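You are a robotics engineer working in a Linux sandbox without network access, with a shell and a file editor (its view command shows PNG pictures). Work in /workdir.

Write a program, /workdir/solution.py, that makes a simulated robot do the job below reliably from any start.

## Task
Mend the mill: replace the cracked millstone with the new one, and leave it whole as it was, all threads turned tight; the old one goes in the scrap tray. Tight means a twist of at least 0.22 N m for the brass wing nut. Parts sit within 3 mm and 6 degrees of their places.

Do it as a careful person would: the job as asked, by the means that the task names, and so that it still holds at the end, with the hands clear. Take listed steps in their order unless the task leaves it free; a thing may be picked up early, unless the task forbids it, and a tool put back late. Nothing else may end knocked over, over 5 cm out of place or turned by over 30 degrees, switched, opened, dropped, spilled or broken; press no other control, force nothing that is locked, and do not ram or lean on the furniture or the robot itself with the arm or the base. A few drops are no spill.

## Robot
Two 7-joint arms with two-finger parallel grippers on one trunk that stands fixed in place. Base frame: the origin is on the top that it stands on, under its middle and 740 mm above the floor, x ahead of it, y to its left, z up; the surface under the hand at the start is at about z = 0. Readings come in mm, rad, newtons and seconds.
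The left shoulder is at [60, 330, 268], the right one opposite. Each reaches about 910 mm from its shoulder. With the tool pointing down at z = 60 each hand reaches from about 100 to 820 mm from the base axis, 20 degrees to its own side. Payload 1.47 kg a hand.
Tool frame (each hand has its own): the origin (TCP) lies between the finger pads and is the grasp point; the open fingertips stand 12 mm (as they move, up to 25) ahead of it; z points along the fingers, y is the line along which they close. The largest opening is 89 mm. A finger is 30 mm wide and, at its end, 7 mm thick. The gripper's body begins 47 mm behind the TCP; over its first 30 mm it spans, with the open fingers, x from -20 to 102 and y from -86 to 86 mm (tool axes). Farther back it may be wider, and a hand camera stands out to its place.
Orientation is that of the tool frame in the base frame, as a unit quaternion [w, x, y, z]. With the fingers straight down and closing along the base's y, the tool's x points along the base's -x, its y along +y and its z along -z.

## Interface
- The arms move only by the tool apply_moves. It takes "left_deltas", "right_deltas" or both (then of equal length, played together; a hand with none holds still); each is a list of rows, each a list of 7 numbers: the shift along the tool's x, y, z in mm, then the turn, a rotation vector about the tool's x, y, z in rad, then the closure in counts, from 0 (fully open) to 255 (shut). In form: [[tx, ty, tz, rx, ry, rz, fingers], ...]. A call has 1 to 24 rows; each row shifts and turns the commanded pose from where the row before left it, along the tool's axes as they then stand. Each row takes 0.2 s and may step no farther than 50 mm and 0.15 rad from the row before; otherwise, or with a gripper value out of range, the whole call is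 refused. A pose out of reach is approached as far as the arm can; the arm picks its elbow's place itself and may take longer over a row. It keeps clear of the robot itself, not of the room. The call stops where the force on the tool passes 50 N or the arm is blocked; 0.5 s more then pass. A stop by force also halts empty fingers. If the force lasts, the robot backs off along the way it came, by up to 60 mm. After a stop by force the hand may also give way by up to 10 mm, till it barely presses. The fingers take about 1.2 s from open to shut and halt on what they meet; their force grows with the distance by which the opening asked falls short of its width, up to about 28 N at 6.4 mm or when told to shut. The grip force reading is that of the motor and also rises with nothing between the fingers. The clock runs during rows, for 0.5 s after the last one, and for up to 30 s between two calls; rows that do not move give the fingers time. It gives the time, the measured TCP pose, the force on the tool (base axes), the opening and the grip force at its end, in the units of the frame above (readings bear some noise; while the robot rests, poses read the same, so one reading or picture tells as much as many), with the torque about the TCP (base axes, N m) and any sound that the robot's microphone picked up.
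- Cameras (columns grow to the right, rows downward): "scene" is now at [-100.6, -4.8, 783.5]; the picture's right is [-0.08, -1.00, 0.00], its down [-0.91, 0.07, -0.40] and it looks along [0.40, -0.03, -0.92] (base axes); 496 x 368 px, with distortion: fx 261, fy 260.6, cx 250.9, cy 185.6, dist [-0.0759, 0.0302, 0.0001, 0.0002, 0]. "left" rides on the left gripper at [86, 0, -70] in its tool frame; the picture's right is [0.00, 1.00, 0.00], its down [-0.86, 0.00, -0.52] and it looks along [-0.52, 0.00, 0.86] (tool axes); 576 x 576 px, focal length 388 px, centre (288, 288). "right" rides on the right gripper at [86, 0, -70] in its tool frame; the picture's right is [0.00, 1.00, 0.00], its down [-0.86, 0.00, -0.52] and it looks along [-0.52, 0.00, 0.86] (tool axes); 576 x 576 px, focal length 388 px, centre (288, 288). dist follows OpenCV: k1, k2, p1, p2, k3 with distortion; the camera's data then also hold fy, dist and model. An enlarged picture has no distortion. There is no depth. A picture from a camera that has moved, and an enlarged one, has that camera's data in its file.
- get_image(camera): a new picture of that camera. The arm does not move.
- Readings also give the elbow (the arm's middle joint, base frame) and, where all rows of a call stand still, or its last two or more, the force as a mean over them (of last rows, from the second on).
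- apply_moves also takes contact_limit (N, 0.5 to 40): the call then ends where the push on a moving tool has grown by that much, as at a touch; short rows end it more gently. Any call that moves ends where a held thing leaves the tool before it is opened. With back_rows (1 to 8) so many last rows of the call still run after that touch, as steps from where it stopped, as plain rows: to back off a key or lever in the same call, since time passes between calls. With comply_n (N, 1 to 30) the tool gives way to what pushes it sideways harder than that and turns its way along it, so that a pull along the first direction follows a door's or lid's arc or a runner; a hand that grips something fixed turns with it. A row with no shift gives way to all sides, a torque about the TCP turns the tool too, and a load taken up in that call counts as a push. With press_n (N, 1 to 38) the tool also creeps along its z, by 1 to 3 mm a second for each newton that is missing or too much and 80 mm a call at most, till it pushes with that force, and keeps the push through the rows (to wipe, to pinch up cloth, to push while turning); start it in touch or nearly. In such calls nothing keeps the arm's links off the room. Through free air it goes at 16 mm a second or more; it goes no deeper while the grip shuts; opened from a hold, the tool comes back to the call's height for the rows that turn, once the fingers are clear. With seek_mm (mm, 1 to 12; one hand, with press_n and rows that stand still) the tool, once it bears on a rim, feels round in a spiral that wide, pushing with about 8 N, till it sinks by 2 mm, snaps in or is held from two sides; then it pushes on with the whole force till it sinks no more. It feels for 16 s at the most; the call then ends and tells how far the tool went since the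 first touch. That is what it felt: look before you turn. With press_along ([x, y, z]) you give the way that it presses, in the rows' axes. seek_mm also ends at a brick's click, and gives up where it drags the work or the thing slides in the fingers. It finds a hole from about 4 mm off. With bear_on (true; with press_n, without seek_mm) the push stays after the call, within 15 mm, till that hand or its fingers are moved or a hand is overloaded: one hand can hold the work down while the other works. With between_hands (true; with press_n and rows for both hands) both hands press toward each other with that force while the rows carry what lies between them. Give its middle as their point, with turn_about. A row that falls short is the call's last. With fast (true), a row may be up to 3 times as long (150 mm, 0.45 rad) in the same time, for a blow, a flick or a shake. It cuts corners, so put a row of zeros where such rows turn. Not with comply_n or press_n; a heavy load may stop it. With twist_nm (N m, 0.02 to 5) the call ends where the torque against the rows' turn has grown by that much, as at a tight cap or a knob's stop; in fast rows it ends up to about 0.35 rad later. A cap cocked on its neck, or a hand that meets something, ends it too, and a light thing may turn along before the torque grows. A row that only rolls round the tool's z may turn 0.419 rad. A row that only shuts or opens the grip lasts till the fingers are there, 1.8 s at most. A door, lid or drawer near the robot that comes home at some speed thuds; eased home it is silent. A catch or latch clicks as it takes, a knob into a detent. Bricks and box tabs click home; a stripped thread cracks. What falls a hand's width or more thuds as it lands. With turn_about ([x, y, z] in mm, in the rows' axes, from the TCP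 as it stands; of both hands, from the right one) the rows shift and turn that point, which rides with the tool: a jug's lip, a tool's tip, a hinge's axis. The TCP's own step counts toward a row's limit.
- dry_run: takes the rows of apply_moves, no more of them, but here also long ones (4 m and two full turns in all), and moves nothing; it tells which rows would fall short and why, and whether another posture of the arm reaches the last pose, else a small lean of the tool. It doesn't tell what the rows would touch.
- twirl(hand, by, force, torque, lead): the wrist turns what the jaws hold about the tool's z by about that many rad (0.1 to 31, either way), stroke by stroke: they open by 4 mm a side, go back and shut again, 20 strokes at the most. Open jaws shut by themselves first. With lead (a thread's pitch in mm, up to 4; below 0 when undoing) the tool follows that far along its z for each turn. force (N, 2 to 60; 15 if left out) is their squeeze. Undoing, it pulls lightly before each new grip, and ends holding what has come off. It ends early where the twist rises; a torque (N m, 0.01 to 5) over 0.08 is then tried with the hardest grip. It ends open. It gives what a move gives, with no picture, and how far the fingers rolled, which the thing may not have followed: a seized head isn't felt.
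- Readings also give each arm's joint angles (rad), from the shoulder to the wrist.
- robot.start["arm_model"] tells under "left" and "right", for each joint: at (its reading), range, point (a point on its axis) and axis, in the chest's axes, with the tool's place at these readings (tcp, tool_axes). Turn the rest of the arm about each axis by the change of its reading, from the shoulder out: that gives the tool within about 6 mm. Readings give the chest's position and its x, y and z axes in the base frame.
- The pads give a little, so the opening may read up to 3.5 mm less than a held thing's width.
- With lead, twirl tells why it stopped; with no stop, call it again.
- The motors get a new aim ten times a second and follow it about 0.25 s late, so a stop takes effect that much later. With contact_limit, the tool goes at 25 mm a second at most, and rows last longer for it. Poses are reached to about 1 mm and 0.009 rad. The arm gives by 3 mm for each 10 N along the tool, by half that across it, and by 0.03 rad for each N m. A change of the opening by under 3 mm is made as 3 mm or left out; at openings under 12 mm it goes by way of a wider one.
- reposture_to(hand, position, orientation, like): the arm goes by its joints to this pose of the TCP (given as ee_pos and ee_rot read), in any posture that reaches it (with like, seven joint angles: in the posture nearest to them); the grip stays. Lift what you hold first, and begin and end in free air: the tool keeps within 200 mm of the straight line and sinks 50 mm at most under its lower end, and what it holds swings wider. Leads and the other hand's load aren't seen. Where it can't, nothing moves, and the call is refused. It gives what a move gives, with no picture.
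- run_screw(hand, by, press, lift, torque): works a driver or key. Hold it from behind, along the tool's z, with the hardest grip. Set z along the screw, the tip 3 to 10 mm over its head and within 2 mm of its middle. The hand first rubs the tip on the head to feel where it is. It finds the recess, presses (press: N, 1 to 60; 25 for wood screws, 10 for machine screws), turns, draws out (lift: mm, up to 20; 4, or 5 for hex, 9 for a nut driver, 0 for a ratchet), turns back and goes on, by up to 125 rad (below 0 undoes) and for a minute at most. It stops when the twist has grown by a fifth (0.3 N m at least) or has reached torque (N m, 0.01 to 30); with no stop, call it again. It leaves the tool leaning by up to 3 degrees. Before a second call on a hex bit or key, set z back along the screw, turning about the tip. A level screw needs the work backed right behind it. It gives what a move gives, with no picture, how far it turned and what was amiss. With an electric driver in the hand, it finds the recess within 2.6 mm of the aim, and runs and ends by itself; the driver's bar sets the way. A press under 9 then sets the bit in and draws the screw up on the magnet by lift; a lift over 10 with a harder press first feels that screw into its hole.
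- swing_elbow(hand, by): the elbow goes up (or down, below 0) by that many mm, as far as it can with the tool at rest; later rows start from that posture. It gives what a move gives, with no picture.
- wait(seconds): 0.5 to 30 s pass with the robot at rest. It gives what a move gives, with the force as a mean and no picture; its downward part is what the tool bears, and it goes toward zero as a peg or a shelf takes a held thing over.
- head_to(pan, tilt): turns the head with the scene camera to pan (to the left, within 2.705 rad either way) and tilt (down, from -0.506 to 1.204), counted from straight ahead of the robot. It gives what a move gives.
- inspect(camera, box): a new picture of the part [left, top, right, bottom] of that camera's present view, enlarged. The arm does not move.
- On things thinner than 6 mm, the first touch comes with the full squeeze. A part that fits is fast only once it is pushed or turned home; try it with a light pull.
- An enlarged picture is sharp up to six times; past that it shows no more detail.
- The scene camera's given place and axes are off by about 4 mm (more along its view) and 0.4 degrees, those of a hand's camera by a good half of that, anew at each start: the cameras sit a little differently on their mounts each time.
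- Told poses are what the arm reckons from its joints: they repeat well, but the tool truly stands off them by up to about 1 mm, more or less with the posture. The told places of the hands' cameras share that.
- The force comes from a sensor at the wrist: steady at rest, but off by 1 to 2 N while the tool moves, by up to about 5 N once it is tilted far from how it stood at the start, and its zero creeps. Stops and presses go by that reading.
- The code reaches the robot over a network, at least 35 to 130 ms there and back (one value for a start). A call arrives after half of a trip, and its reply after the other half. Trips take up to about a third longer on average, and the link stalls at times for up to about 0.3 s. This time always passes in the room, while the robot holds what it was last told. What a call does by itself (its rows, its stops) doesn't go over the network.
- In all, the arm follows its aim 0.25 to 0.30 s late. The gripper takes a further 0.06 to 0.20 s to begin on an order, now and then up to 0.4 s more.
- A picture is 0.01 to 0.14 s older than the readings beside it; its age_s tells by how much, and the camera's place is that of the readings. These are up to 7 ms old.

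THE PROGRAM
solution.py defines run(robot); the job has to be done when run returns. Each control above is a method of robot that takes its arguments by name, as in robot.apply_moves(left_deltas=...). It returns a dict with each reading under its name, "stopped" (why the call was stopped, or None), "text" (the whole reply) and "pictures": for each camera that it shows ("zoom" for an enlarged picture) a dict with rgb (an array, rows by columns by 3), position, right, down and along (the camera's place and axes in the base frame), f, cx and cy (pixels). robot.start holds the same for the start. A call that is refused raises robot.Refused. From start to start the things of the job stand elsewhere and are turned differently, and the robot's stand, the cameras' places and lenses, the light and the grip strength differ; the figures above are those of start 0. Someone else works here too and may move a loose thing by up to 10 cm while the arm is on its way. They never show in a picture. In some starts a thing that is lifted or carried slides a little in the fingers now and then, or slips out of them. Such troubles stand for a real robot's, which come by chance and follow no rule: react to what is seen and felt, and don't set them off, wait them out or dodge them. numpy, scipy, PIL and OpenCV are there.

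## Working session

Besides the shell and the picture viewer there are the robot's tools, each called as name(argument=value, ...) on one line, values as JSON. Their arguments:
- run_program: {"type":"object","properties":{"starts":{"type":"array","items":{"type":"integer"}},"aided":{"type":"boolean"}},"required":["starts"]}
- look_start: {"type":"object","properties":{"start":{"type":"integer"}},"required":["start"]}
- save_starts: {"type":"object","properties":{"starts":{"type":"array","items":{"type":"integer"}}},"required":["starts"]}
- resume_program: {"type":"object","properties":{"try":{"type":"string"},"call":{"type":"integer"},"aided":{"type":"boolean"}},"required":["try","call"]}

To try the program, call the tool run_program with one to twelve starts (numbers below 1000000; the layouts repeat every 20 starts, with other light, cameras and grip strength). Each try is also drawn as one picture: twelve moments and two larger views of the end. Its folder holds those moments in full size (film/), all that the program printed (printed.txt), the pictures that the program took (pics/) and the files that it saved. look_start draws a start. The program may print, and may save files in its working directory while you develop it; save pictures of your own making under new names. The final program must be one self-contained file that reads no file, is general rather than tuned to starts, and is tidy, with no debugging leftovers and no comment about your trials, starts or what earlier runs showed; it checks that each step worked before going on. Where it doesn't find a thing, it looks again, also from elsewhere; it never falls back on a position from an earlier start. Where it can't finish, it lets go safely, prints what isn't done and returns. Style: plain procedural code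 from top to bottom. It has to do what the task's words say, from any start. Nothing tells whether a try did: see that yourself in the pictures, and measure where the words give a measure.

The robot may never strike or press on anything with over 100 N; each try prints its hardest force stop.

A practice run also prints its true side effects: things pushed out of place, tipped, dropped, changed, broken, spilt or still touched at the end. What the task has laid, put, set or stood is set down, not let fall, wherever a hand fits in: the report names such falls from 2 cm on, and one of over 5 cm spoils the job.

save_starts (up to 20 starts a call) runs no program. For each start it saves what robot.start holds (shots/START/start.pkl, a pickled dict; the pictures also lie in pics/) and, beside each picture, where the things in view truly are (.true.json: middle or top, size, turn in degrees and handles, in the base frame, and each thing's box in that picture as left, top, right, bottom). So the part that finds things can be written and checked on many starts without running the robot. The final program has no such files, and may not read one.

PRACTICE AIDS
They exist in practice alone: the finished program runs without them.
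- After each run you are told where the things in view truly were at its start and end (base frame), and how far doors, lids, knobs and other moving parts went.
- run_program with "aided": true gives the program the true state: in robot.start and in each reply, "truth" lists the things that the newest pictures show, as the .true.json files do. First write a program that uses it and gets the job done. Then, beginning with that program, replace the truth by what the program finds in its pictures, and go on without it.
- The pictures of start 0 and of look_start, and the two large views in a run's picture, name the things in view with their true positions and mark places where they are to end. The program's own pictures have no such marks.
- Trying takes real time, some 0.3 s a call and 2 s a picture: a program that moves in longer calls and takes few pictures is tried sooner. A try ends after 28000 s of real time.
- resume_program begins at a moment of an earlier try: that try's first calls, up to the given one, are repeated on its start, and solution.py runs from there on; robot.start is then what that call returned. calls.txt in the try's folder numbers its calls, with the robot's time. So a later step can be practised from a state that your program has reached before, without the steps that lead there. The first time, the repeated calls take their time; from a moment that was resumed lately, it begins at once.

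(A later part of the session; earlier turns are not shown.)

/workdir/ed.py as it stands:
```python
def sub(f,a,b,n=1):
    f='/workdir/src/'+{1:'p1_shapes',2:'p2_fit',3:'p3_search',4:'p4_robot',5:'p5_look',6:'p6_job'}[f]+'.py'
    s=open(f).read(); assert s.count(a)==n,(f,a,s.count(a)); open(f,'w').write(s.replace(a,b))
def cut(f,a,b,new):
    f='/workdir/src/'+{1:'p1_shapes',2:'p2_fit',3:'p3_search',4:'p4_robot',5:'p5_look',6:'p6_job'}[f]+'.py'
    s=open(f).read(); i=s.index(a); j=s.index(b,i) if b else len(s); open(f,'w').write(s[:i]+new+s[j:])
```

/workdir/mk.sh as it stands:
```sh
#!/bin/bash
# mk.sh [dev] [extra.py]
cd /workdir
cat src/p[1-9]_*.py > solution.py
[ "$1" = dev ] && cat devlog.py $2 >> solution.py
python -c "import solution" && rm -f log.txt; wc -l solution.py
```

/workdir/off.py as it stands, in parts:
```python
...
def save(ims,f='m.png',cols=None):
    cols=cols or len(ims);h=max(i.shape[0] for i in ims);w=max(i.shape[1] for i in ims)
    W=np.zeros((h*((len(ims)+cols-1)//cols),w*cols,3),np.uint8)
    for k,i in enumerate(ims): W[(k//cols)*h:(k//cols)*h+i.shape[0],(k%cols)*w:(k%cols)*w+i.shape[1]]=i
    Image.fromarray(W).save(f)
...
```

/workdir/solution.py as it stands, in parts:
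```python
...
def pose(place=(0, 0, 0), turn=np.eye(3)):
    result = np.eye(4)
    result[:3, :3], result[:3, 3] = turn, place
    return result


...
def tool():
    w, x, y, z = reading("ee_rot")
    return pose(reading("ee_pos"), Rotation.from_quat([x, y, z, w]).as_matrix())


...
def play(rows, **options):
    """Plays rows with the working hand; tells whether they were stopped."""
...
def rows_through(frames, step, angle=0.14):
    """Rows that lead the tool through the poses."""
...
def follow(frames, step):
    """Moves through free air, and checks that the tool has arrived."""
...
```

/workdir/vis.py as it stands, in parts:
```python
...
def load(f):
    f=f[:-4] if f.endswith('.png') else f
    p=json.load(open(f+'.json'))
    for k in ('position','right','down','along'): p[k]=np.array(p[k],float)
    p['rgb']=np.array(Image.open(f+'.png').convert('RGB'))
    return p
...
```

resume_program(try="058_start133", call=211)

```text
start 133: the program ran to its end; ended at 375 s after 1 calls; force stops 0; side effects: none; picture: runs/059_start133/film.png
truly, at the start (base frame, mm): new millstone middle [190.0, -270.0, 24.0], turned -7.0 degrees; mill crank middle [330.0, -45.0, 109.0], turned -90.0 degrees; mill hopper middle [330.0, -40.0, 124.0], turned -90.0 degrees; brass wing nut middle [330.0, -40.0, 155.0], turned -90.0 degrees; cracked millstone middle [330.0, -40.0, 80.0], turned -90.0 degrees; scrap tray top [300.0, 170.0, 4.0], turned -90.0 degrees; corn mill leaflet middle [536.0, -301.0, 133.0], turned -103.0 degrees
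truly, at the end (base frame, mm): new millstone middle [198.0, -327.0, 24.0], turned -6.0 degrees; mill crank middle [302.0, 165.0, 57.0], turned -90.0 degrees; mill hopper middle [590.0, 79.0, 20.0], turned -90.0 degrees; brass wing nut middle [490.0, 120.0, 12.0], turned -149.0 degrees; cracked millstone middle [302.0, 170.0, 28.0], turned -90.0 degrees; scrap tray top [300.0, 170.0, 4.0], turned -90.0 degrees; corn mill leaflet middle [536.0, -301.0, 133.0], turned -103.0 degrees
clock: 375.1
left_ee_pos: [193.3, -324.6, 286.9]
left_ee_rot: [0.001, -0.012, 1.0, -0.002]
left_wrist_force: [0.0, -0.4, -0.2]
left_torque: [0.05, -0.01, 0.01]
left_grip_width: 55.6
left_gripper_force: 0.1
left_joint angles: [1.264, 0.949, 0.424, 0.473, -0.349, 1.751, -1.663]
left_elbow: [120.0, 69.9, 400.0]
left hand out of reach, approached as far as the arm can: row 2 (row 2: the arm is stretched; short by 21.0 mm and 0.0 rad)
right_ee_pos: [380.3, -436.3, 420.0]
right_ee_rot: [0.001, 0.987, -0.16, -0.002]
right_wrist_force: [-0.7, -0.2, 0.1]
right_torque: [0.03, -0.1, -0.01]
right_grip_width: 88.8
right_gripper_force: 0.0
right_joint angles: [-0.037, -0.431, -0.201, 1.892, -0.086, 1.676, 0.094]
right_elbow: [-15.9, -337.9, 555.9]
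left joints allow a turn about the tool's z of: [1.396, -4.887]
chest position: [-0.1, 0.1, 268.0]
chest axes: [[1.0, 0.0, 0.0], [0.0, 1.0, 0.0], [0.0, 0.0, 1.0]]
head pan, tilt: [0.459, 1.025]
```

```bash
cd /workdir && cp final_v3.py solution.py
```

```text
(no output)
```

```bash
cd /workdir && python - <<'E'
from ed import sub
sub(5,'''        follow([tool() @ pose([0, 0, -70])], 25)
''','''        play(rows_through([tool() @ pose([0, 0, -70])], 25) + [np.zeros(6)])
''')
E
./mk.sh; diff solution.py final_v3.py; cp solution.py final_v4.py
```

```text
1485 solution.py
973c973
<         play(rows_through([tool() @ pose([0, 0, -70])], 25) + [np.zeros(6)])
---
>         follow([tool() @ pose([0, 0, -70])], 25)
```

run_program(starts=[126,130,132,134,136,137,138,139,145,148,149,153])

```text
start 126: the program ran to its end; ended at 537 s after 326 calls; force stops 0; side effects: none; picture: runs/060_start126/film.png
truly, at the start (base frame, mm): new millstone middle [60.0, -151.0, 24.0], turned -64.0 degrees; mill crank middle [230.0, -95.0, 109.0], turned -90.0 degrees; mill hopper middle [230.0, -90.0, 124.0], turned -90.0 degrees; brass wing nut middle [230.0, -90.0, 155.0], turned -90.0 degrees; cracked millstone middle [230.0, -90.0, 80.0], turned -90.0 degrees; scrap tray top [200.0, 120.0, 4.0], turned -90.0 degrees; corn mill leaflet middle [448.0, -326.0, 133.0], turned -88.0 degrees; canning jar middle [600.0, 310.0, 84.0], turned -76.0 degrees
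truly, at the end (base frame, mm): new millstone middle [230.0, -90.0, 80.0], turned 29.0 degrees; mill crank middle [231.0, -96.0, 109.0], turned -88.0 degrees; mill hopper middle [230.0, -90.0, 124.0], turned -89.0 degrees; brass wing nut middle [230.0, -90.0, 155.0], turned -119.0 degrees; cracked millstone middle [200.0, 121.0, 28.0], turned -90.0 degrees; scrap tray top [200.0, 120.0, 4.0], turned -90.0 degrees; corn mill leaflet middle [448.0, -326.0, 133.0], turned -88.0 degrees; canning jar middle [600.0, 310.0, 84.0], turned -76.0 degrees; canning jar middle [420.0, 510.0, 63.0], turned -104.0 degrees; canning jar middle [560.0, 430.0, 63.0], turned -90.0 degrees
The mill is mended and the cracked stone is in the scrap tray.

start 130: the program ran to its end; ended at 805 s after 462 calls; force stops 1, the hardest at 88 N; side effects: none; picture: runs/060_start130/film.png
truly, at the start (base frame, mm): new millstone middle [302.0, -66.0, 24.0], turned 86.0 degrees; mill crank middle [280.0, 105.0, 109.0], turned -90.0 degrees; mill hopper middle [280.0, 110.0, 124.0], turned -90.0 degrees; brass wing nut middle [280.0, 110.0, 155.0], turned -90.0 degrees; cracked millstone middle [280.0, 110.0, 80.0], turned -90.0 degrees; scrap tray top [250.0, 320.0, 4.0], turned -90.0 degrees; scrap tray middle [250.0, 320.0, 11.0], turned -90.0 degrees; corn mill leaflet middle [492.0, -145.0, 133.0], turned -98.0 degrees
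truly, at the end (base frame, mm): new millstone middle [280.0, 110.0, 80.0], turned -151.0 degrees; mill crank middle [281.0, 104.0, 109.0], turned -88.0 degrees; mill hopper middle [281.0, 110.0, 124.0], turned -94.0 degrees; brass wing nut middle [280.0, 110.0, 155.0], turned -115.0 degrees; cracked millstone middle [251.0, 320.0, 28.0], turned -89.0 degrees; scrap tray top [250.0, 320.0, 4.0], turned -90.0 degrees; corn mill leaflet middle [512.0, -165.0, 133.0], turned -100.0 degrees; canning jar middle [470.0, 710.0, 63.0], turned -104.0 degrees; canning jar middle [653.0, 511.0, 84.0], turned -75.0 degrees; canning jar middle [610.0, 630.0, 63.0], turned -90.0 degrees
Trying again: the nut slipped out of the fingers.
Trying again: the fingers did not close properly on the nut.
Trying again: the hand did not get where it was sent.
Trying again: the nut had fallen and had to be stood up first.
Trying again: the hopper slipped out of the fingers.
The mill is mended and the cracked stone is in the scrap tray.

start 132: the program ran to its end; ended at 543 s after 323 calls; force stops 0; side effects: none; picture: runs/060_start132/film.png
truly, at the start (base frame, mm): new millstone middle [156.0, -191.0, 24.0], turned -54.0 degrees; mill crank middle [280.0, 5.0, 109.0], turned -90.0 degrees; mill hopper middle [280.0, 10.0, 124.0], turned -90.0 degrees; brass wing nut middle [280.0, 10.0, 155.0], turned -90.0 degrees; cracked millstone middle [280.0, 10.0, 80.0], turned -90.0 degrees; scrap tray top [250.0, 220.0, 4.0], turned -90.0 degrees; corn mill leaflet middle [570.0, -246.0, 133.0], turned -96.0 degrees
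truly, at the end (base frame, mm): new millstone middle [279.0, 10.0, 80.0], turned -90.0 degrees; mill crank middle [279.0, 5.0, 109.0], turned -90.0 degrees; mill hopper middle [280.0, 10.0, 124.0], turned -90.0 degrees; brass wing nut middle [280.0, 10.0, 155.0], turned -123.0 degrees; cracked millstone middle [251.0, 220.0, 28.0], turned -90.0 degrees; scrap tray top [250.0, 220.0, 4.0], turned -90.0 degrees; corn mill leaflet middle [570.0, -246.0, 133.0], turned -96.0 degrees; canning jar middle [470.0, 610.0, 63.0], turned -104.0 degrees; canning jar middle [650.0, 410.0, 84.0], turned -76.0 degrees; canning jar middle [610.0, 530.0, 63.0], turned -90.0 degrees
The mill is mended and the cracked stone is in the scrap tray.

start 134: the program ran to its end; ended at 537 s after 321 calls; force stops 0; side effects: none; picture: runs/060_start134/film.png
truly, at the start (base frame, mm): new millstone middle [142.0, -87.0, 24.0], turned -26.0 degrees; mill crank middle [330.0, 5.0, 109.0], turned -90.0 degrees; mill hopper middle [330.0, 10.0, 124.0], turned -90.0 degrees; brass wing nut middle [330.0, 10.0, 155.0], turned -90.0 degrees; cracked millstone middle [330.0, 10.0, 80.0], turned -90.0 degrees; scrap tray top [300.0, 220.0, 4.0], turned -90.0 degrees; scrap tray middle [300.0, 220.0, 11.0], turned -90.0 degrees; corn mill leaflet middle [587.0, -232.0, 133.0], turned -101.0 degrees
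truly, at the end (base frame, mm): new millstone middle [330.0, 10.0, 80.0], turned -31.0 degrees; mill crank middle [331.0, 5.0, 109.0], turned -88.0 degrees; mill hopper middle [330.0, 10.0, 124.0], turned -90.0 degrees; brass wing nut middle [330.0, 10.0, 155.0], turned -121.0 degrees; cracked millstone middle [298.0, 220.0, 28.0], turned -90.0 degrees; scrap tray top [300.0, 220.0, 4.0], turned -90.0 degrees; corn mill leaflet middle [587.0, -232.0, 133.0], turned -101.0 degrees; canning jar middle [520.0, 610.0, 63.0], turned -104.0 degrees
The mill is mended and the cracked stone is in the scrap tray.

start 136: the program ran to its end; ended at 547 s after 320 calls; force stops 0; side effects: none; picture: runs/060_start136/film.png
truly, at the start (base frame, mm): new millstone middle [256.0, -226.0, 24.0], turned -9.0 degrees; mill crank middle [280.0, 5.0, 109.0], turned -90.0 degrees; mill hopper middle [280.0, 10.0, 124.0], turned -90.0 degrees; brass wing nut middle [280.0, 10.0, 155.0], turned -90.0 degrees; cracked millstone middle [280.0, 10.0, 80.0], turned -90.0 degrees; scrap tray top [250.0, 220.0, 4.0], turned -90.0 degrees; corn mill leaflet middle [551.0, -235.0, 133.0], turned -108.0 degrees; scrap tray middle [250.0, 220.0, 11.0], turned -90.0 degrees; canning jar middle [650.0, 410.0, 84.0], turned -76.0 degrees
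truly, at the end (base frame, mm): new millstone middle [280.0, 10.0, 80.0], turned -31.0 degrees; mill crank middle [281.0, 5.0, 109.0], turned -89.0 degrees; mill hopper middle [280.0, 10.0, 124.0], turned -90.0 degrees; brass wing nut middle [280.0, 10.0, 155.0], turned -117.0 degrees; cracked millstone middle [250.0, 220.0, 28.0], turned -90.0 degrees; scrap tray top [250.0, 220.0, 4.0], turned -90.0 degrees; corn mill leaflet middle [551.0, -235.0, 133.0], turned -108.0 degrees; canning jar middle [470.0, 610.0, 63.0], turned -104.0 degrees; canning jar middle [650.0, 410.0, 84.0], turned -76.0 degrees; canning jar middle [610.0, 530.0, 63.0], turned -90.0 degrees
The mill is mended and the cracked stone is in the scrap tray.

start 137: the program ran to its end; ended at 540 s after 325 calls; force stops 0; side effects: none; picture: runs/060_start137/film.png
truly, at the start (base frame, mm): new millstone middle [341.0, -200.0, 24.0], turned 102.0 degrees; mill crank middle [280.0, 55.0, 109.0], turned -90.0 degrees; mill hopper middle [280.0, 60.0, 124.0], turned -90.0 degrees; brass wing nut middle [280.0, 60.0, 155.0], turned -90.0 degrees; cracked millstone middle [280.0, 60.0, 80.0], turned -90.0 degrees; scrap tray top [250.0, 270.0, 4.0], turned -90.0 degrees; scrap tray middle [250.0, 270.0, 11.0], turned -90.0 degrees; corn mill leaflet middle [532.0, -239.0, 133.0], turned -90.0 degrees; canning jar middle [650.0, 460.0, 84.0], turned -76.0 degrees
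truly, at the end (base frame, mm): new millstone middle [280.0, 60.0, 80.0], turned -151.0 degrees; mill crank middle [280.0, 54.0, 109.0], turned -90.0 degrees; mill hopper middle [279.0, 60.0, 124.0], turned -90.0 degrees; brass wing nut middle [280.0, 60.0, 155.0], turned -119.0 degrees; cracked millstone middle [248.0, 269.0, 28.0], turned -90.0 degrees; scrap tray top [250.0, 270.0, 4.0], turned -90.0 degrees; corn mill leaflet middle [532.0, -239.0, 133.0], turned -90.0 degrees; canning jar middle [470.0, 660.0, 63.0], turned -104.0 degrees; canning jar middle [650.0, 460.0, 84.0], turned -76.0 degrees; canning jar middle [610.0, 580.0, 63.0], turned -90.0 degrees
The mill is mended and the cracked stone is in the scrap tray.

start 138: the program ran to its end; ended at 542 s after 326 calls; force stops 0; side effects: none; picture: runs/060_start138/film.png
truly, at the start (base frame, mm): new millstone middle [162.0, -253.0, 24.0], turned 96.0 degrees; mill crank middle [280.0, -45.0, 109.0], turned -90.0 degrees; mill hopper middle [280.0, -40.0, 124.0], turned -90.0 degrees; brass wing nut middle [280.0, -40.0, 155.0], turned -90.0 degrees; cracked millstone middle [280.0, -40.0, 80.0], turned -90.0 degrees; scrap tray top [250.0, 170.0, 4.0], turned -90.0 degrees; scrap tray middle [250.0, 170.0, 11.0], turned -90.0 degrees; corn mill leaflet middle [572.0, -250.0, 133.0], turned -87.0 degrees
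truly, at the end (base frame, mm): new millstone middle [280.0, -40.0, 80.0], turned 30.0 degrees; mill crank middle [280.0, -45.0, 109.0], turned -89.0 degrees; mill hopper middle [280.0, -40.0, 124.0], turned -90.0 degrees; brass wing nut middle [280.0, -40.0, 155.0], turned -119.0 degrees; cracked millstone middle [250.0, 170.0, 28.0], turned -90.0 degrees; scrap tray top [250.0, 170.0, 4.0], turned -90.0 degrees; canning jar middle [470.0, 560.0, 63.0], turned -104.0 degrees; corn mill leaflet middle [572.0, -250.0, 133.0], turned -87.0 degrees; canning jar middle [650.0, 360.0, 84.0], turned -76.0 degrees; canning jar middle [610.0, 480.0, 63.0], turned -90.0 degrees
The mill is mended and the cracked stone is in the scrap tray.

start 139: the program ran to its end; ended at 538 s after 319 calls; force stops 0; side effects: none; picture: runs/060_start139/film.png
truly, at the start (base frame, mm): new millstone middle [365.0, -197.0, 24.0], turned 117.0 degrees; mill crank middle [280.0, -45.0, 109.0], turned -90.0 degrees; mill hopper middle [280.0, -40.0, 124.0], turned -90.0 degrees; brass wing nut middle [280.0, -40.0, 155.0], turned -90.0 degrees; cracked millstone middle [280.0, -40.0, 80.0], turned -90.0 degrees; scrap tray top [250.0, 170.0, 4.0], turned -90.0 degrees; scrap tray middle [250.0, 170.0, 11.0], turned -90.0 degrees; corn mill leaflet middle [569.0, -334.0, 133.0], turned -84.0 degrees
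truly, at the end (base frame, mm): new millstone middle [280.0, -40.0, 80.0], turned -153.0 degrees; mill crank middle [280.0, -45.0, 109.0], turned -89.0 degrees; mill hopper middle [280.0, -41.0, 124.0], turned -90.0 degrees; brass wing nut middle [280.0, -40.0, 155.0], turned -131.0 degrees; cracked millstone middle [250.0, 169.0, 28.0], turned -90.0 degrees; scrap tray top [250.0, 170.0, 4.0], turned -90.0 degrees; corn mill leaflet middle [569.0, -334.0, 133.0], turned -84.0 degrees; canning jar middle [470.0, 560.0, 63.0], turned -104.0 degrees; canning jar middle [650.0, 360.0, 84.0], turned -76.0 degrees; canning jar middle [610.0, 480.0, 63.0], turned -90.0 degrees
The mill is mended and the cracked stone is in the scrap tray.

start 145: the program ran to its end; ended at 549 s after 326 calls; force stops 0; side effects: none; picture: runs/060_start145/film.png
truly, at the start (base frame, mm): new millstone middle [296.0, -345.0, 24.0], turned -82.0 degrees; mill crank middle [330.0, -95.0, 109.0], turned -90.0 degrees; mill hopper middle [330.0, -90.0, 124.0], turned -90.0 degrees; brass wing nut middle [330.0, -90.0, 155.0], turned -90.0 degrees; cracked millstone middle [330.0, -90.0, 80.0], turned -90.0 degrees; scrap tray top [300.0, 120.0, 4.0], turned -90.0 degrees; scrap tray middle [300.0, 120.0, 11.0], turned -90.0 degrees; corn mill leaflet middle [562.0, -402.0, 133.0], turned -100.0 degrees
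truly, at the end (base frame, mm): new millstone middle [330.0, -90.0, 80.0], turned -31.0 degrees; mill crank middle [331.0, -95.0, 109.0], turned -87.0 degrees; mill hopper middle [330.0, -90.0, 124.0], turned -89.0 degrees; brass wing nut middle [330.0, -90.0, 155.0], turned -111.0 degrees; cracked millstone middle [300.0, 120.0, 28.0], turned -90.0 degrees; scrap tray top [300.0, 120.0, 4.0], turned -90.0 degrees; corn mill leaflet middle [562.0, -402.0, 133.0], turned -100.0 degrees; canning jar middle [520.0, 510.0, 63.0], turned -104.0 degrees
The mill is mended and the cracked stone is in the scrap tray.

start 148: the program ran to its end; ended at 632 s after 375 calls; force stops 0; side effects: none; picture: runs/060_start148/film.png
truly, at the start (base frame, mm): new millstone middle [217.0, -140.0, 24.0], turned -99.0 degrees; mill crank middle [280.0, 55.0, 109.0], turned -90.0 degrees; mill hopper middle [280.0, 60.0, 124.0], turned -90.0 degrees; brass wing nut middle [280.0, 60.0, 155.0], turned -90.0 degrees; cracked millstone middle [280.0, 60.0, 80.0], turned -90.0 degrees; scrap tray top [250.0, 270.0, 4.0], turned -90.0 degrees; corn mill leaflet middle [524.0, -51.0, 133.0], turned -79.0 degrees; scrap tray middle [250.0, 270.0, 11.0], turned -90.0 degrees
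truly, at the end (base frame, mm): new millstone middle [280.0, 61.0, 80.0], turned -92.0 degrees; mill crank middle [280.0, 55.0, 109.0], turned -88.0 degrees; mill hopper middle [280.0, 59.0, 124.0], turned -90.0 degrees; brass wing nut middle [280.0, 60.0, 155.0], turned 75.0 degrees; cracked millstone middle [252.0, 270.0, 28.0], turned -90.0 degrees; scrap tray top [250.0, 270.0, 4.0], turned -90.0 degrees; canning jar middle [470.0, 660.0, 63.0], turned -104.0 degrees; canning jar middle [650.0, 460.0, 84.0], turned -76.0 degrees; canning jar middle [610.0, 580.0, 63.0], turned -90.0 degrees
Trying again: the nut slipped out of the fingers.
Trying again: the nut had fallen and had to be stood up first.
The mill is mended and the cracked stone is in the scrap tray.

start 149: the program ran to its end; ended at 587 s after 328 calls; force stops 0; side effects: none; picture: runs/060_start149/film.png
truly, at the start (base frame, mm): new millstone middle [81.0, -127.0, 24.0], turned -10.0 degrees; mill crank middle [330.0, 5.0, 109.0], turned -90.0 degrees; mill hopper middle [330.0, 10.0, 124.0], turned -90.0 degrees; brass wing nut middle [330.0, 10.0, 155.0], turned -90.0 degrees; cracked millstone middle [330.0, 10.0, 80.0], turned -90.0 degrees; scrap tray top [300.0, 220.0, 4.0], turned -90.0 degrees; scrap tray middle [300.0, 220.0, 11.0], turned -90.0 degrees; corn mill leaflet middle [644.0, -275.0, 133.0], turned -92.0 degrees
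truly, at the end (base frame, mm): new millstone middle [329.0, 10.0, 80.0], turned -28.0 degrees; mill crank middle [330.0, 5.0, 109.0], turned -85.0 degrees; mill hopper middle [330.0, 10.0, 124.0], turned -90.0 degrees; brass wing nut middle [330.0, 10.0, 155.0], turned -120.0 degrees; cracked millstone middle [300.0, 220.0, 28.0], turned -90.0 degrees; scrap tray top [300.0, 220.0, 4.0], turned -90.0 degrees; canning jar middle [520.0, 610.0, 63.0], turned -104.0 degrees; corn mill leaflet middle [644.0, -275.0, 133.0], turned -92.0 degrees
The mill is mended and the cracked stone is in the scrap tray.

start 153: the program ran to its end; ended at 541 s after 320 calls; force stops 0; side effects: none; picture: runs/060_start153/film.png
truly, at the start (base frame, mm): new millstone middle [190.0, -270.0, 24.0], turned -7.0 degrees; mill crank middle [330.0, -45.0, 109.0], turned -90.0 degrees; mill hopper middle [330.0, -40.0, 124.0], turned -90.0 degrees; brass wing nut middle [330.0, -40.0, 155.0], turned -90.0 degrees; cracked millstone middle [330.0, -40.0, 80.0], turned -90.0 degrees; scrap tray top [300.0, 170.0, 4.0], turned -90.0 degrees; corn mill leaflet middle [536.0, -301.0, 133.0], turned -103.0 degrees; scrap tray middle [300.0, 170.0, 11.0], turned -90.0 degrees
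truly, at the end (base frame, mm): new millstone middle [330.0, -40.0, 80.0], turned -90.0 degrees; mill crank middle [330.0, -45.0, 109.0], turned -87.0 degrees; mill hopper middle [331.0, -40.0, 124.0], turned -90.0 degrees; brass wing nut middle [330.0, -40.0, 155.0], turned -117.0 degrees; cracked millstone middle [300.0, 166.0, 28.0], turned -90.0 degrees; scrap tray top [300.0, 170.0, 4.0], turned -90.0 degrees; corn mill leaflet middle [536.0, -301.0, 133.0], turned -103.0 degrees; canning jar middle [520.0, 560.0, 63.0], turned -104.0 degrees
The mill is mended and the cracked stone is in the scrap tray.
```

```bash
cd /workdir; cmp solution.py final_v4.py && echo "solution = final_v4"; cat runs/060_start130/printed.txt; awk '$2>160 && $2<480 {printf "%s:%s:%s  ", $1,$2,substr($4,1,5)} END {print ""}' runs/060_start130/calls.txt | fold -w 200; ls runs/060_start130/film; python - <<'E'
import json,glob,numpy as np
for f in sorted(glob.glob('runs/060_start130/pics/*.json')):
    j=json.load(open(f))
    print(f.split('/')[-1][:-5],np.round(j['position']).astype(int),np.round(j['along'],2),end=' | ')
E
```

```text
solution = final_v4
Trying again: the nut slipped out of the fingers.
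Trying again: the fingers did not close properly on the nut.
Trying again: the hand did not get where it was sent.
Trying again: the nut had fallen and had to be stood up first.
Trying again: the hopper slipped out of the fingers.
The mill is mended and the cracked stone is in the scrap tray.
97:160.7:apply  98:162.3:apply  99:164.5:apply  100:165.6:apply  101:167.4:apply  102:169.6:apply  103:171.0:apply  104:172.2:apply  105:177.7:dry_r  106:179.4:apply  107:181.2:apply  108:183.0:apply 
 109:183.0:dry_r  110:188.4:apply  111:190.2:apply  112:190.3:get_i  113:190.4:dry_r  114:194.3:apply  115:194.3:get_i  116:194.4:dry_r  117:198.6:apply  118:198.7:get_i  119:198.8:dry_r  120:203.0:ap
ply  121:203.0:get_i  122:207.7:dry_r  123:212.6:apply  124:212.6:get_i  125:215.2:apply  126:217.9:apply  127:217.9:get_i  128:219.0:apply  129:220.8:apply  130:222.4:apply  131:224.4:apply  132:224.
4:dry_r  133:229.1:apply  134:229.1:get_i  135:229.2:dry_r  136:231.0:apply  137:231.1:get_i  138:231.2:dry_r  139:235.2:apply  140:235.2:get_i  141:235.3:dry_r  142:239.3:apply  143:239.4:get_i  144:
243.8:dry_r  145:248.4:apply  146:248.4:get_i  147:251.0:apply  148:252.6:apply  149:254.4:apply  150:256.1:dry_r  151:258.3:apply  152:258.4:get_i  153:261.2:apply  154:263.8:apply  155:263.9:get_i  
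156:264.8:apply  157:266.4:apply  158:267.8:apply  159:270.9:dry_r  160:276.6:apply  161:278.0:apply  162:278.0:get_i  163:281.2:apply  164:283.4:apply  165:285.1:apply  166:286.6:apply  167:286.7:get
_i  168:288.3:apply  169:290.1:apply  170:290.5:dry_r  171:295.9:apply  172:297.9:apply  173:298.0:get_i  174:299.6:apply  175:302.0:apply  176:302.0:get_i  177:303.1:apply  178:304.7:apply  179:306.1
:apply  180:311.5:dry_r  181:313.6:apply  182:313.6:get_i  183:314.9:apply  184:317.8:apply  185:319.4:apply  186:321.0:apply  187:321.0:get_i  188:321.9:dry_r  189:325.6:apply  190:325.6:get_i  191:3
26.9:apply  192:329.3:apply  193:329.3:get_i  194:330.2:apply  195:331.8:apply  196:334.0:apply  197:335.6:apply  198:337.6:apply  199:337.7:dry_r  200:341.5:apply  201:341.5:get_i  202:341.6:dry_r  2
03:347.0:apply  204:348.4:apply  205:348.5:get_i  206:348.6:dry_r  207:352.8:apply  208:352.8:get_i  209:352.9:dry_r  210:357.1:apply  211:357.2:get_i  212:362.2:dry_r  213:367.7:apply  214:368.5:appl
y  215:368.5:get_i  216:368.6:dry_r  217:372.8:apply  218:372.9:get_i  219:372.9:dry_r  220:376.9:apply  221:377.0:get_i  222:384.0:apply  223:388.7:repos  224:408.2:dry_r  225:414.6:apply  226:416.4:
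apply  227:416.4:get_i  228:417.7:apply  229:420.3:apply  230:420.4:get_i  231:422.0:apply  232:422.1:dry_r  233:426.5:apply  234:426.5:get_i  235:426.6:dry_r  236:432.1:apply  237:433.5:apply  238:43
3.5:get_i  239:433.6:dry_r  240:437.8:apply  241:437.9:get_i  242:437.9:dry_r  243:441.9:apply  244:442.0:get_i  245:447.2:dry_r  246:452.7:apply  247:453.5:apply  248:453.5:get_i  249:453.6:dry_r  25
0:457.6:apply  251:457.6:get_i  252:457.7:dry_r  253:461.8:apply  254:461.8:get_i  255:464.4:dry_r  256:469.1:apply  257:469.1:get_i  258:470.4:apply  259:472.8:apply  260:472.8:get_i  261:473.7:apply
  262:475.3:apply  263:477.5:apply  
00_0s.png
01_44s.png
02_66s.png
03_101s.png
04_144s.png
05_179s.png
06_258s.png
07_329s.png
08_462s.png
09_634s.png
10_704s.png
11_805s.png
000_left [258 309 455] [ 0.52  0.   -0.86] | 000_right [234   6 514] [ 0.52 -0.   -0.86] | 000_scene [-100   23  787] [ 0.43  0.16 -0.89] | 002_zoom [-96  -3 787] [ 0.45 -0.02 -0.89] | 003_zoom [-96  -3 787] [ 0.45 -0.02 -0.89] | 013_zoom [-98  13 787] [ 0.44  0.09 -0.89] | 014_zoom [-98  13 787] [ 0.44  0.09 -0.89] | 015_zoom [-98  13 787] [ 0.44  0.09 -0.89] | 018_zoom [-100  -26  788] [ 0.43 -0.19 -0.88] | 020_zoom [-106   46  794] [ 0.41  0.35 -0.84] | 025_left [293 191 298] [-0.04 -0.52 -0.86] | 028_left [372 166 358] [-0.51 -0.07 -0.86] | 032_left [286  19 283] [-0.    0.52 -0.86] | 035_left [201  97 338] [ 0.52  0.05 -0.86] | 039_left [279  25 315] [-0.01  0.51 -0.86] | 043_left [279  25 239] [-0.01  0.52 -0.86] | 139_left [217  51 398] [ 0.36  0.37 -0.86] | 142_left [472  57 363] [ 0.28  0.43 -0.86] | 145_left [597  93 363] [-0.47  0.21 -0.86] | 149_left [539 211 274] [-0.12 -0.5  -0.86] | 152_left [611  90 345] [-0.57  0.12 -0.82] | 156_left [613  91  96] [-0.56  0.12 -0.82] | 164_left [483  52 399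] [ 0.2   0.48 -0.86] | 167_left [463  50 362] [ 0.3   0.43 -0.85] | 170_left [590  84 363] [-0.47  0.21 -0.86] | 173_left [535 203 330] [-0.14 -0.5  -0.85] | 177_left [596  47 328] [-0.62  0.53 -0.57] | 184_left [583  57 362] [-0.38  0.35 -0.86] | 187_left [585  58  91] [-0.39  0.34 -0.85] | 195_left [522 275 373] [-0.17 -0.54 -0.83] | 200_left [520 275 203] [-0.17 -0.53 -0.83] | 207_left [596 249 203] [-0.52 -0.03 -0.85] | 210_left [595 246  95] [-0.52 -0.02 -0.86] | 217_left [536 240 140] [-0.52  0.   -0.86] | 222_left [536 240 166] [-0.52  0.   -0.86] | 225_left [329  42 288] [-0.31  0.42 -0.85] | 229_left [329  41 214] [-0.3   0.42 -0.86] | 237_left [217  51 398] [ 0.36  0.36 -0.86] | 242_left [564 440 324] [-0.1   0.51 -0.86] | 245_left [627 555 304] [-0.48 -0.19 -0.86] | 248_left [503 596 323] [ 0.27 -0.44 -0.86] | 253_left [365 241 239] [-0.19 -0.48 -0.86] | 256_left [407 116 253] [-0.44  0.27 -0.86] | 259_left [277  98 239] [ 0.35  0.38 -0.86] | 267_left [175 105 240] [ 0.82  0.08 -0.57] | 270_left [173 108 161] [ 0.83  0.07 -0.55] | 274_left [234  44 398] [ 0.36  0.38 -0.85] | 278_left [565 450 323] [-0.11  0.5  -0.86] | 282_left [627 563 304] [-0.48 -0.2  -0.86] | 285_left [503 605 329] [ 0.27 -0.44 -0.85] | 289_left [355 249 238] [-0.19 -0.48 -0.86] | 292_left [396 124 254] [-0.44  0.27 -0.86] | 296_left [266 105 239] [ 0.34  0.39 -0.86] | 299_left [362  94 289] [-0.51  0.1  -0.86] | 302_left [363  94 214] [-0.5   0.1  -0.86] | 309_left [509 314 154] [-0.49  0.16 -0.86] | 314_left [511 313 180] [-0.49  0.16 -0.85] | 317_left [321  36 266] [-0.26  0.45 -0.86] | 320_left [322  37 188] [-0.26  0.45 -0.86] | 327_left [300 242 177] [-0.26  0.45 -0.85] | 332_left [293 248 206] [-0.26  0.44 -0.86] | 335_left [ 257 -143  324] [ 0.3   0.42 -0.85] | 338_left [ 254 -138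  125] [ 0.27  0.44 -0.86] | 345_left [364 109 299] [-0.52  0.01 -0.85] | 353_left [367 108 254] [-0.52  0.01 -0.85] | 356_left [294 248 204] [-0.27  0.44 -0.86] | 359_left [293 249 122] [-0.26  0.44 -0.86] | 366_left [322  38 268] [-0.26  0.45 -0.85] | 375_left [323  39 256] [-0.27  0.44 -0.86] | 378_left [511 366 203] [-0.49 -0.16 -0.86] | 381_left [511 365 110] [-0.49 -0.16 -0.86] | 388_left [359 138 282] [-0.49 -0.16 -0.86] | 396_left [360 137 283] [-0.49 -0.16 -0.86] | 399_left [535 242 204] [-0.52 -0.   -0.85] | 402_left [535 242  95] [-0.52 -0.   -0.86] | 408_left [282  25 270] [-0.02  0.51 -0.86] | 418_left [277  27 316] [ 0.01  0.51 -0.86] | 421_left [282  25 322] [-0.02  0.52 -0.85] | 424_left [282  25 246] [-0.02  0.52 -0.85] | 502_left [215  55 309] [ 0.39  0.35 -0.85] | 505_left [217  51 318] [ 0.37  0.37 -0.85] | 509_left [361 133 318] [-0.5  -0.13 -0.85] | 512_left [333 317 269] [-0.52  0.02 -0.86] | 
```

View /workdir/runs/060_start130/film.png

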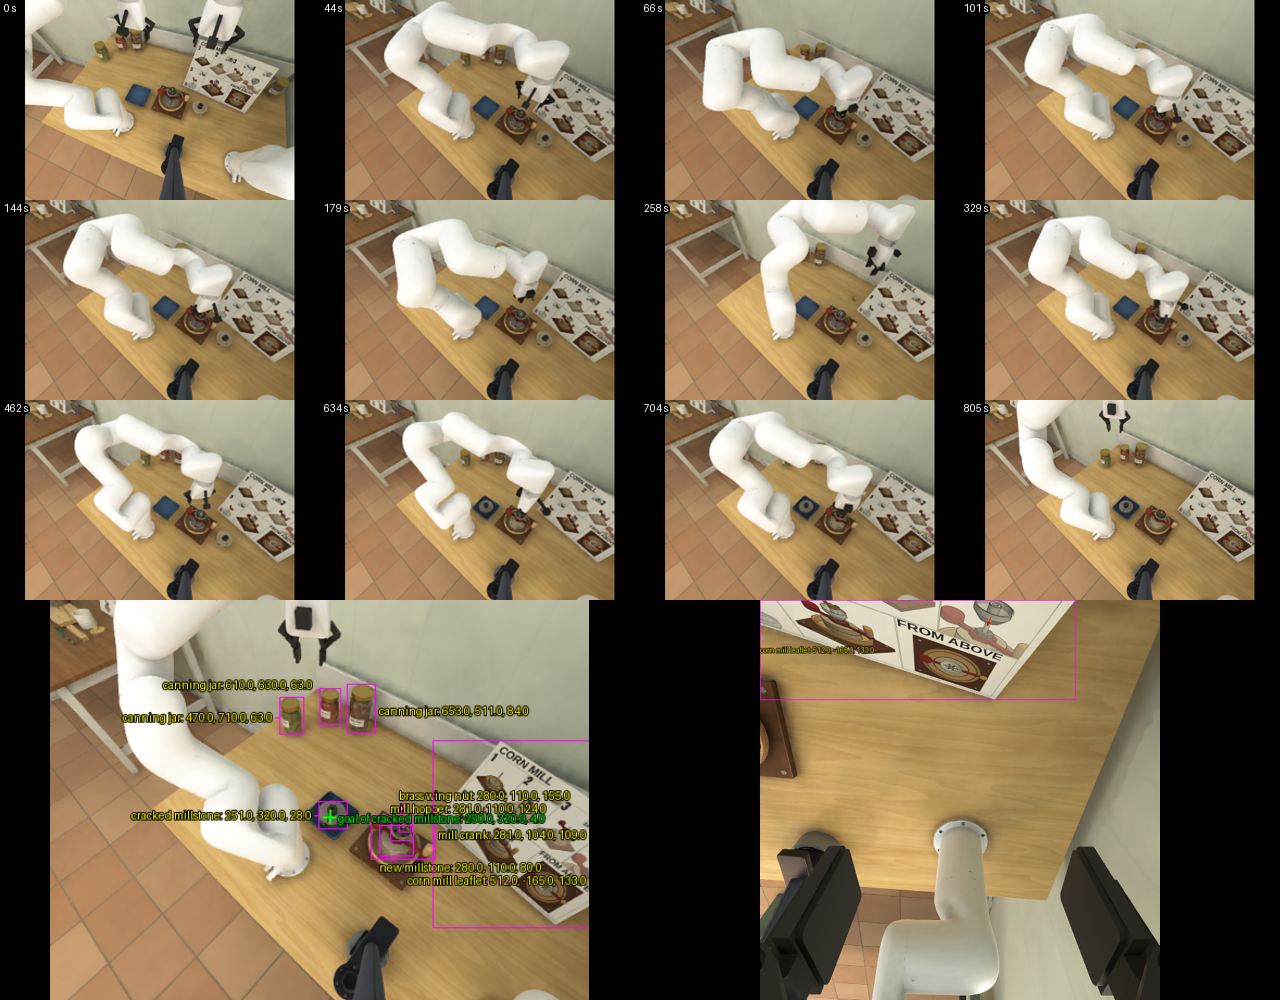

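```bash
cd /workdir && python - <<'E'
from PIL import Image, ImageDraw
ks=['139','142','156','164','167','177','184','237']
W=Image.new('RGB',(4*400,2*400))
for i,k in enumerate(ks):
    im=Image.open(f'runs/060_start130/pics/{k}_left.png').convert('RGB').resize((400,400))
    ImageDraw.Draw(im).text((5,5),k,fill=(255,0,0))
    W.paste(im,(i%4*400,i//4*400))
W.save('m.png')
E
cmp solution.py final_v4.py && cmp solution.py runs/060_start130/solution.py && echo "solution.py is the version of the last batch"; grep -c "open(\|pickle\|truth\|/workdir" solution.py; cat runs/060_*/printed.txt | sort | uniq -c
```

```text
solution.py is the version of the last batch
0
     12 The mill is mended and the cracked stone is in the scrap tray.
      1 Trying again: the fingers did not close properly on the nut.
      1 Trying again: the hand did not get where it was sent.
      1 Trying again: the hopper slipped out of the fingers.
      2 Trying again: the nut had fallen and had to be stood up first.
      2 Trying again: the nut slipped out of the fingers.
```

View /workdir/m.png

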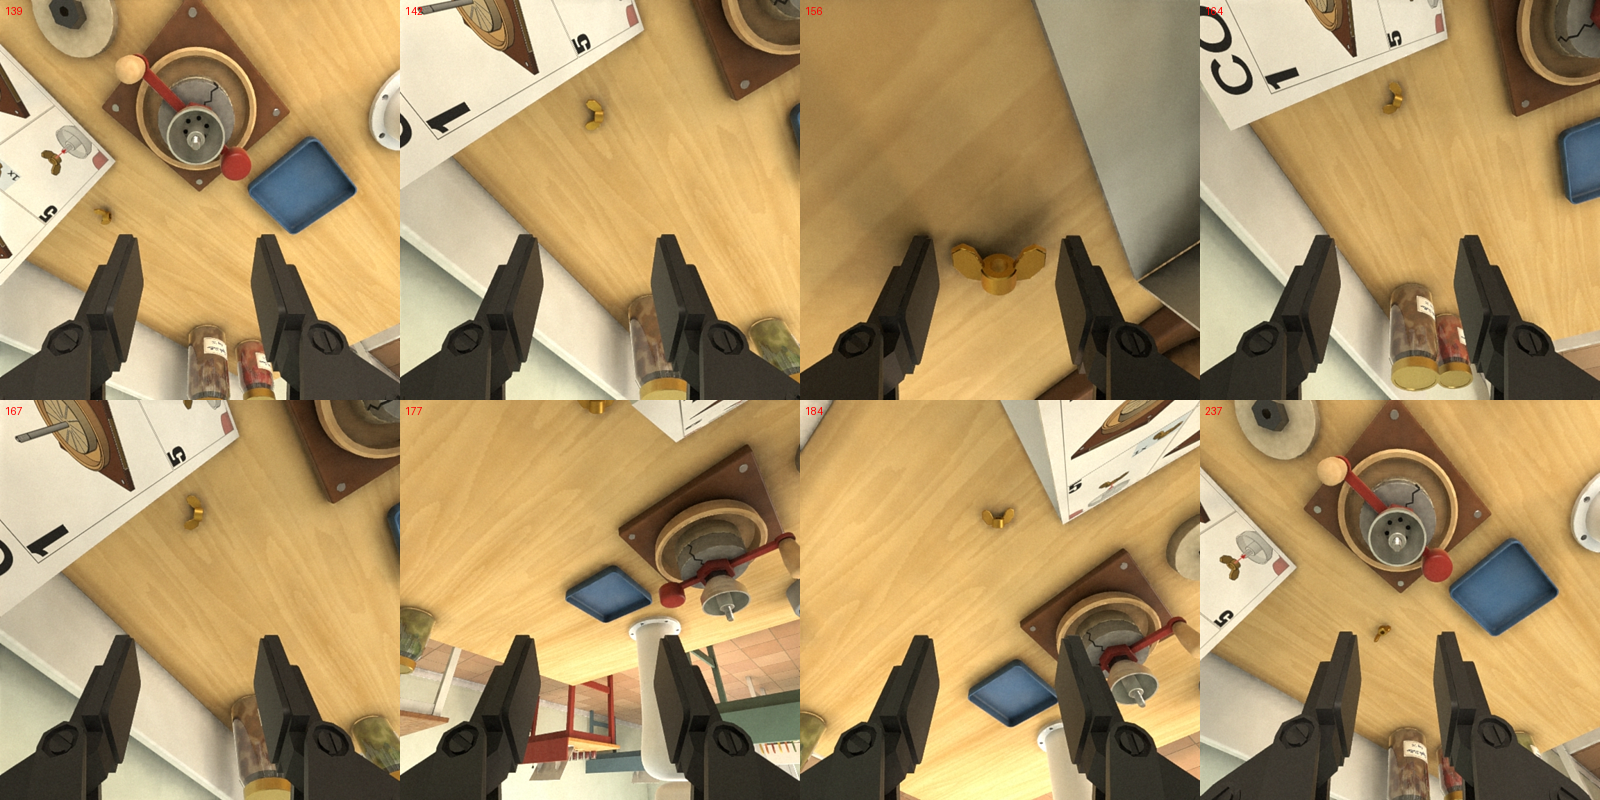

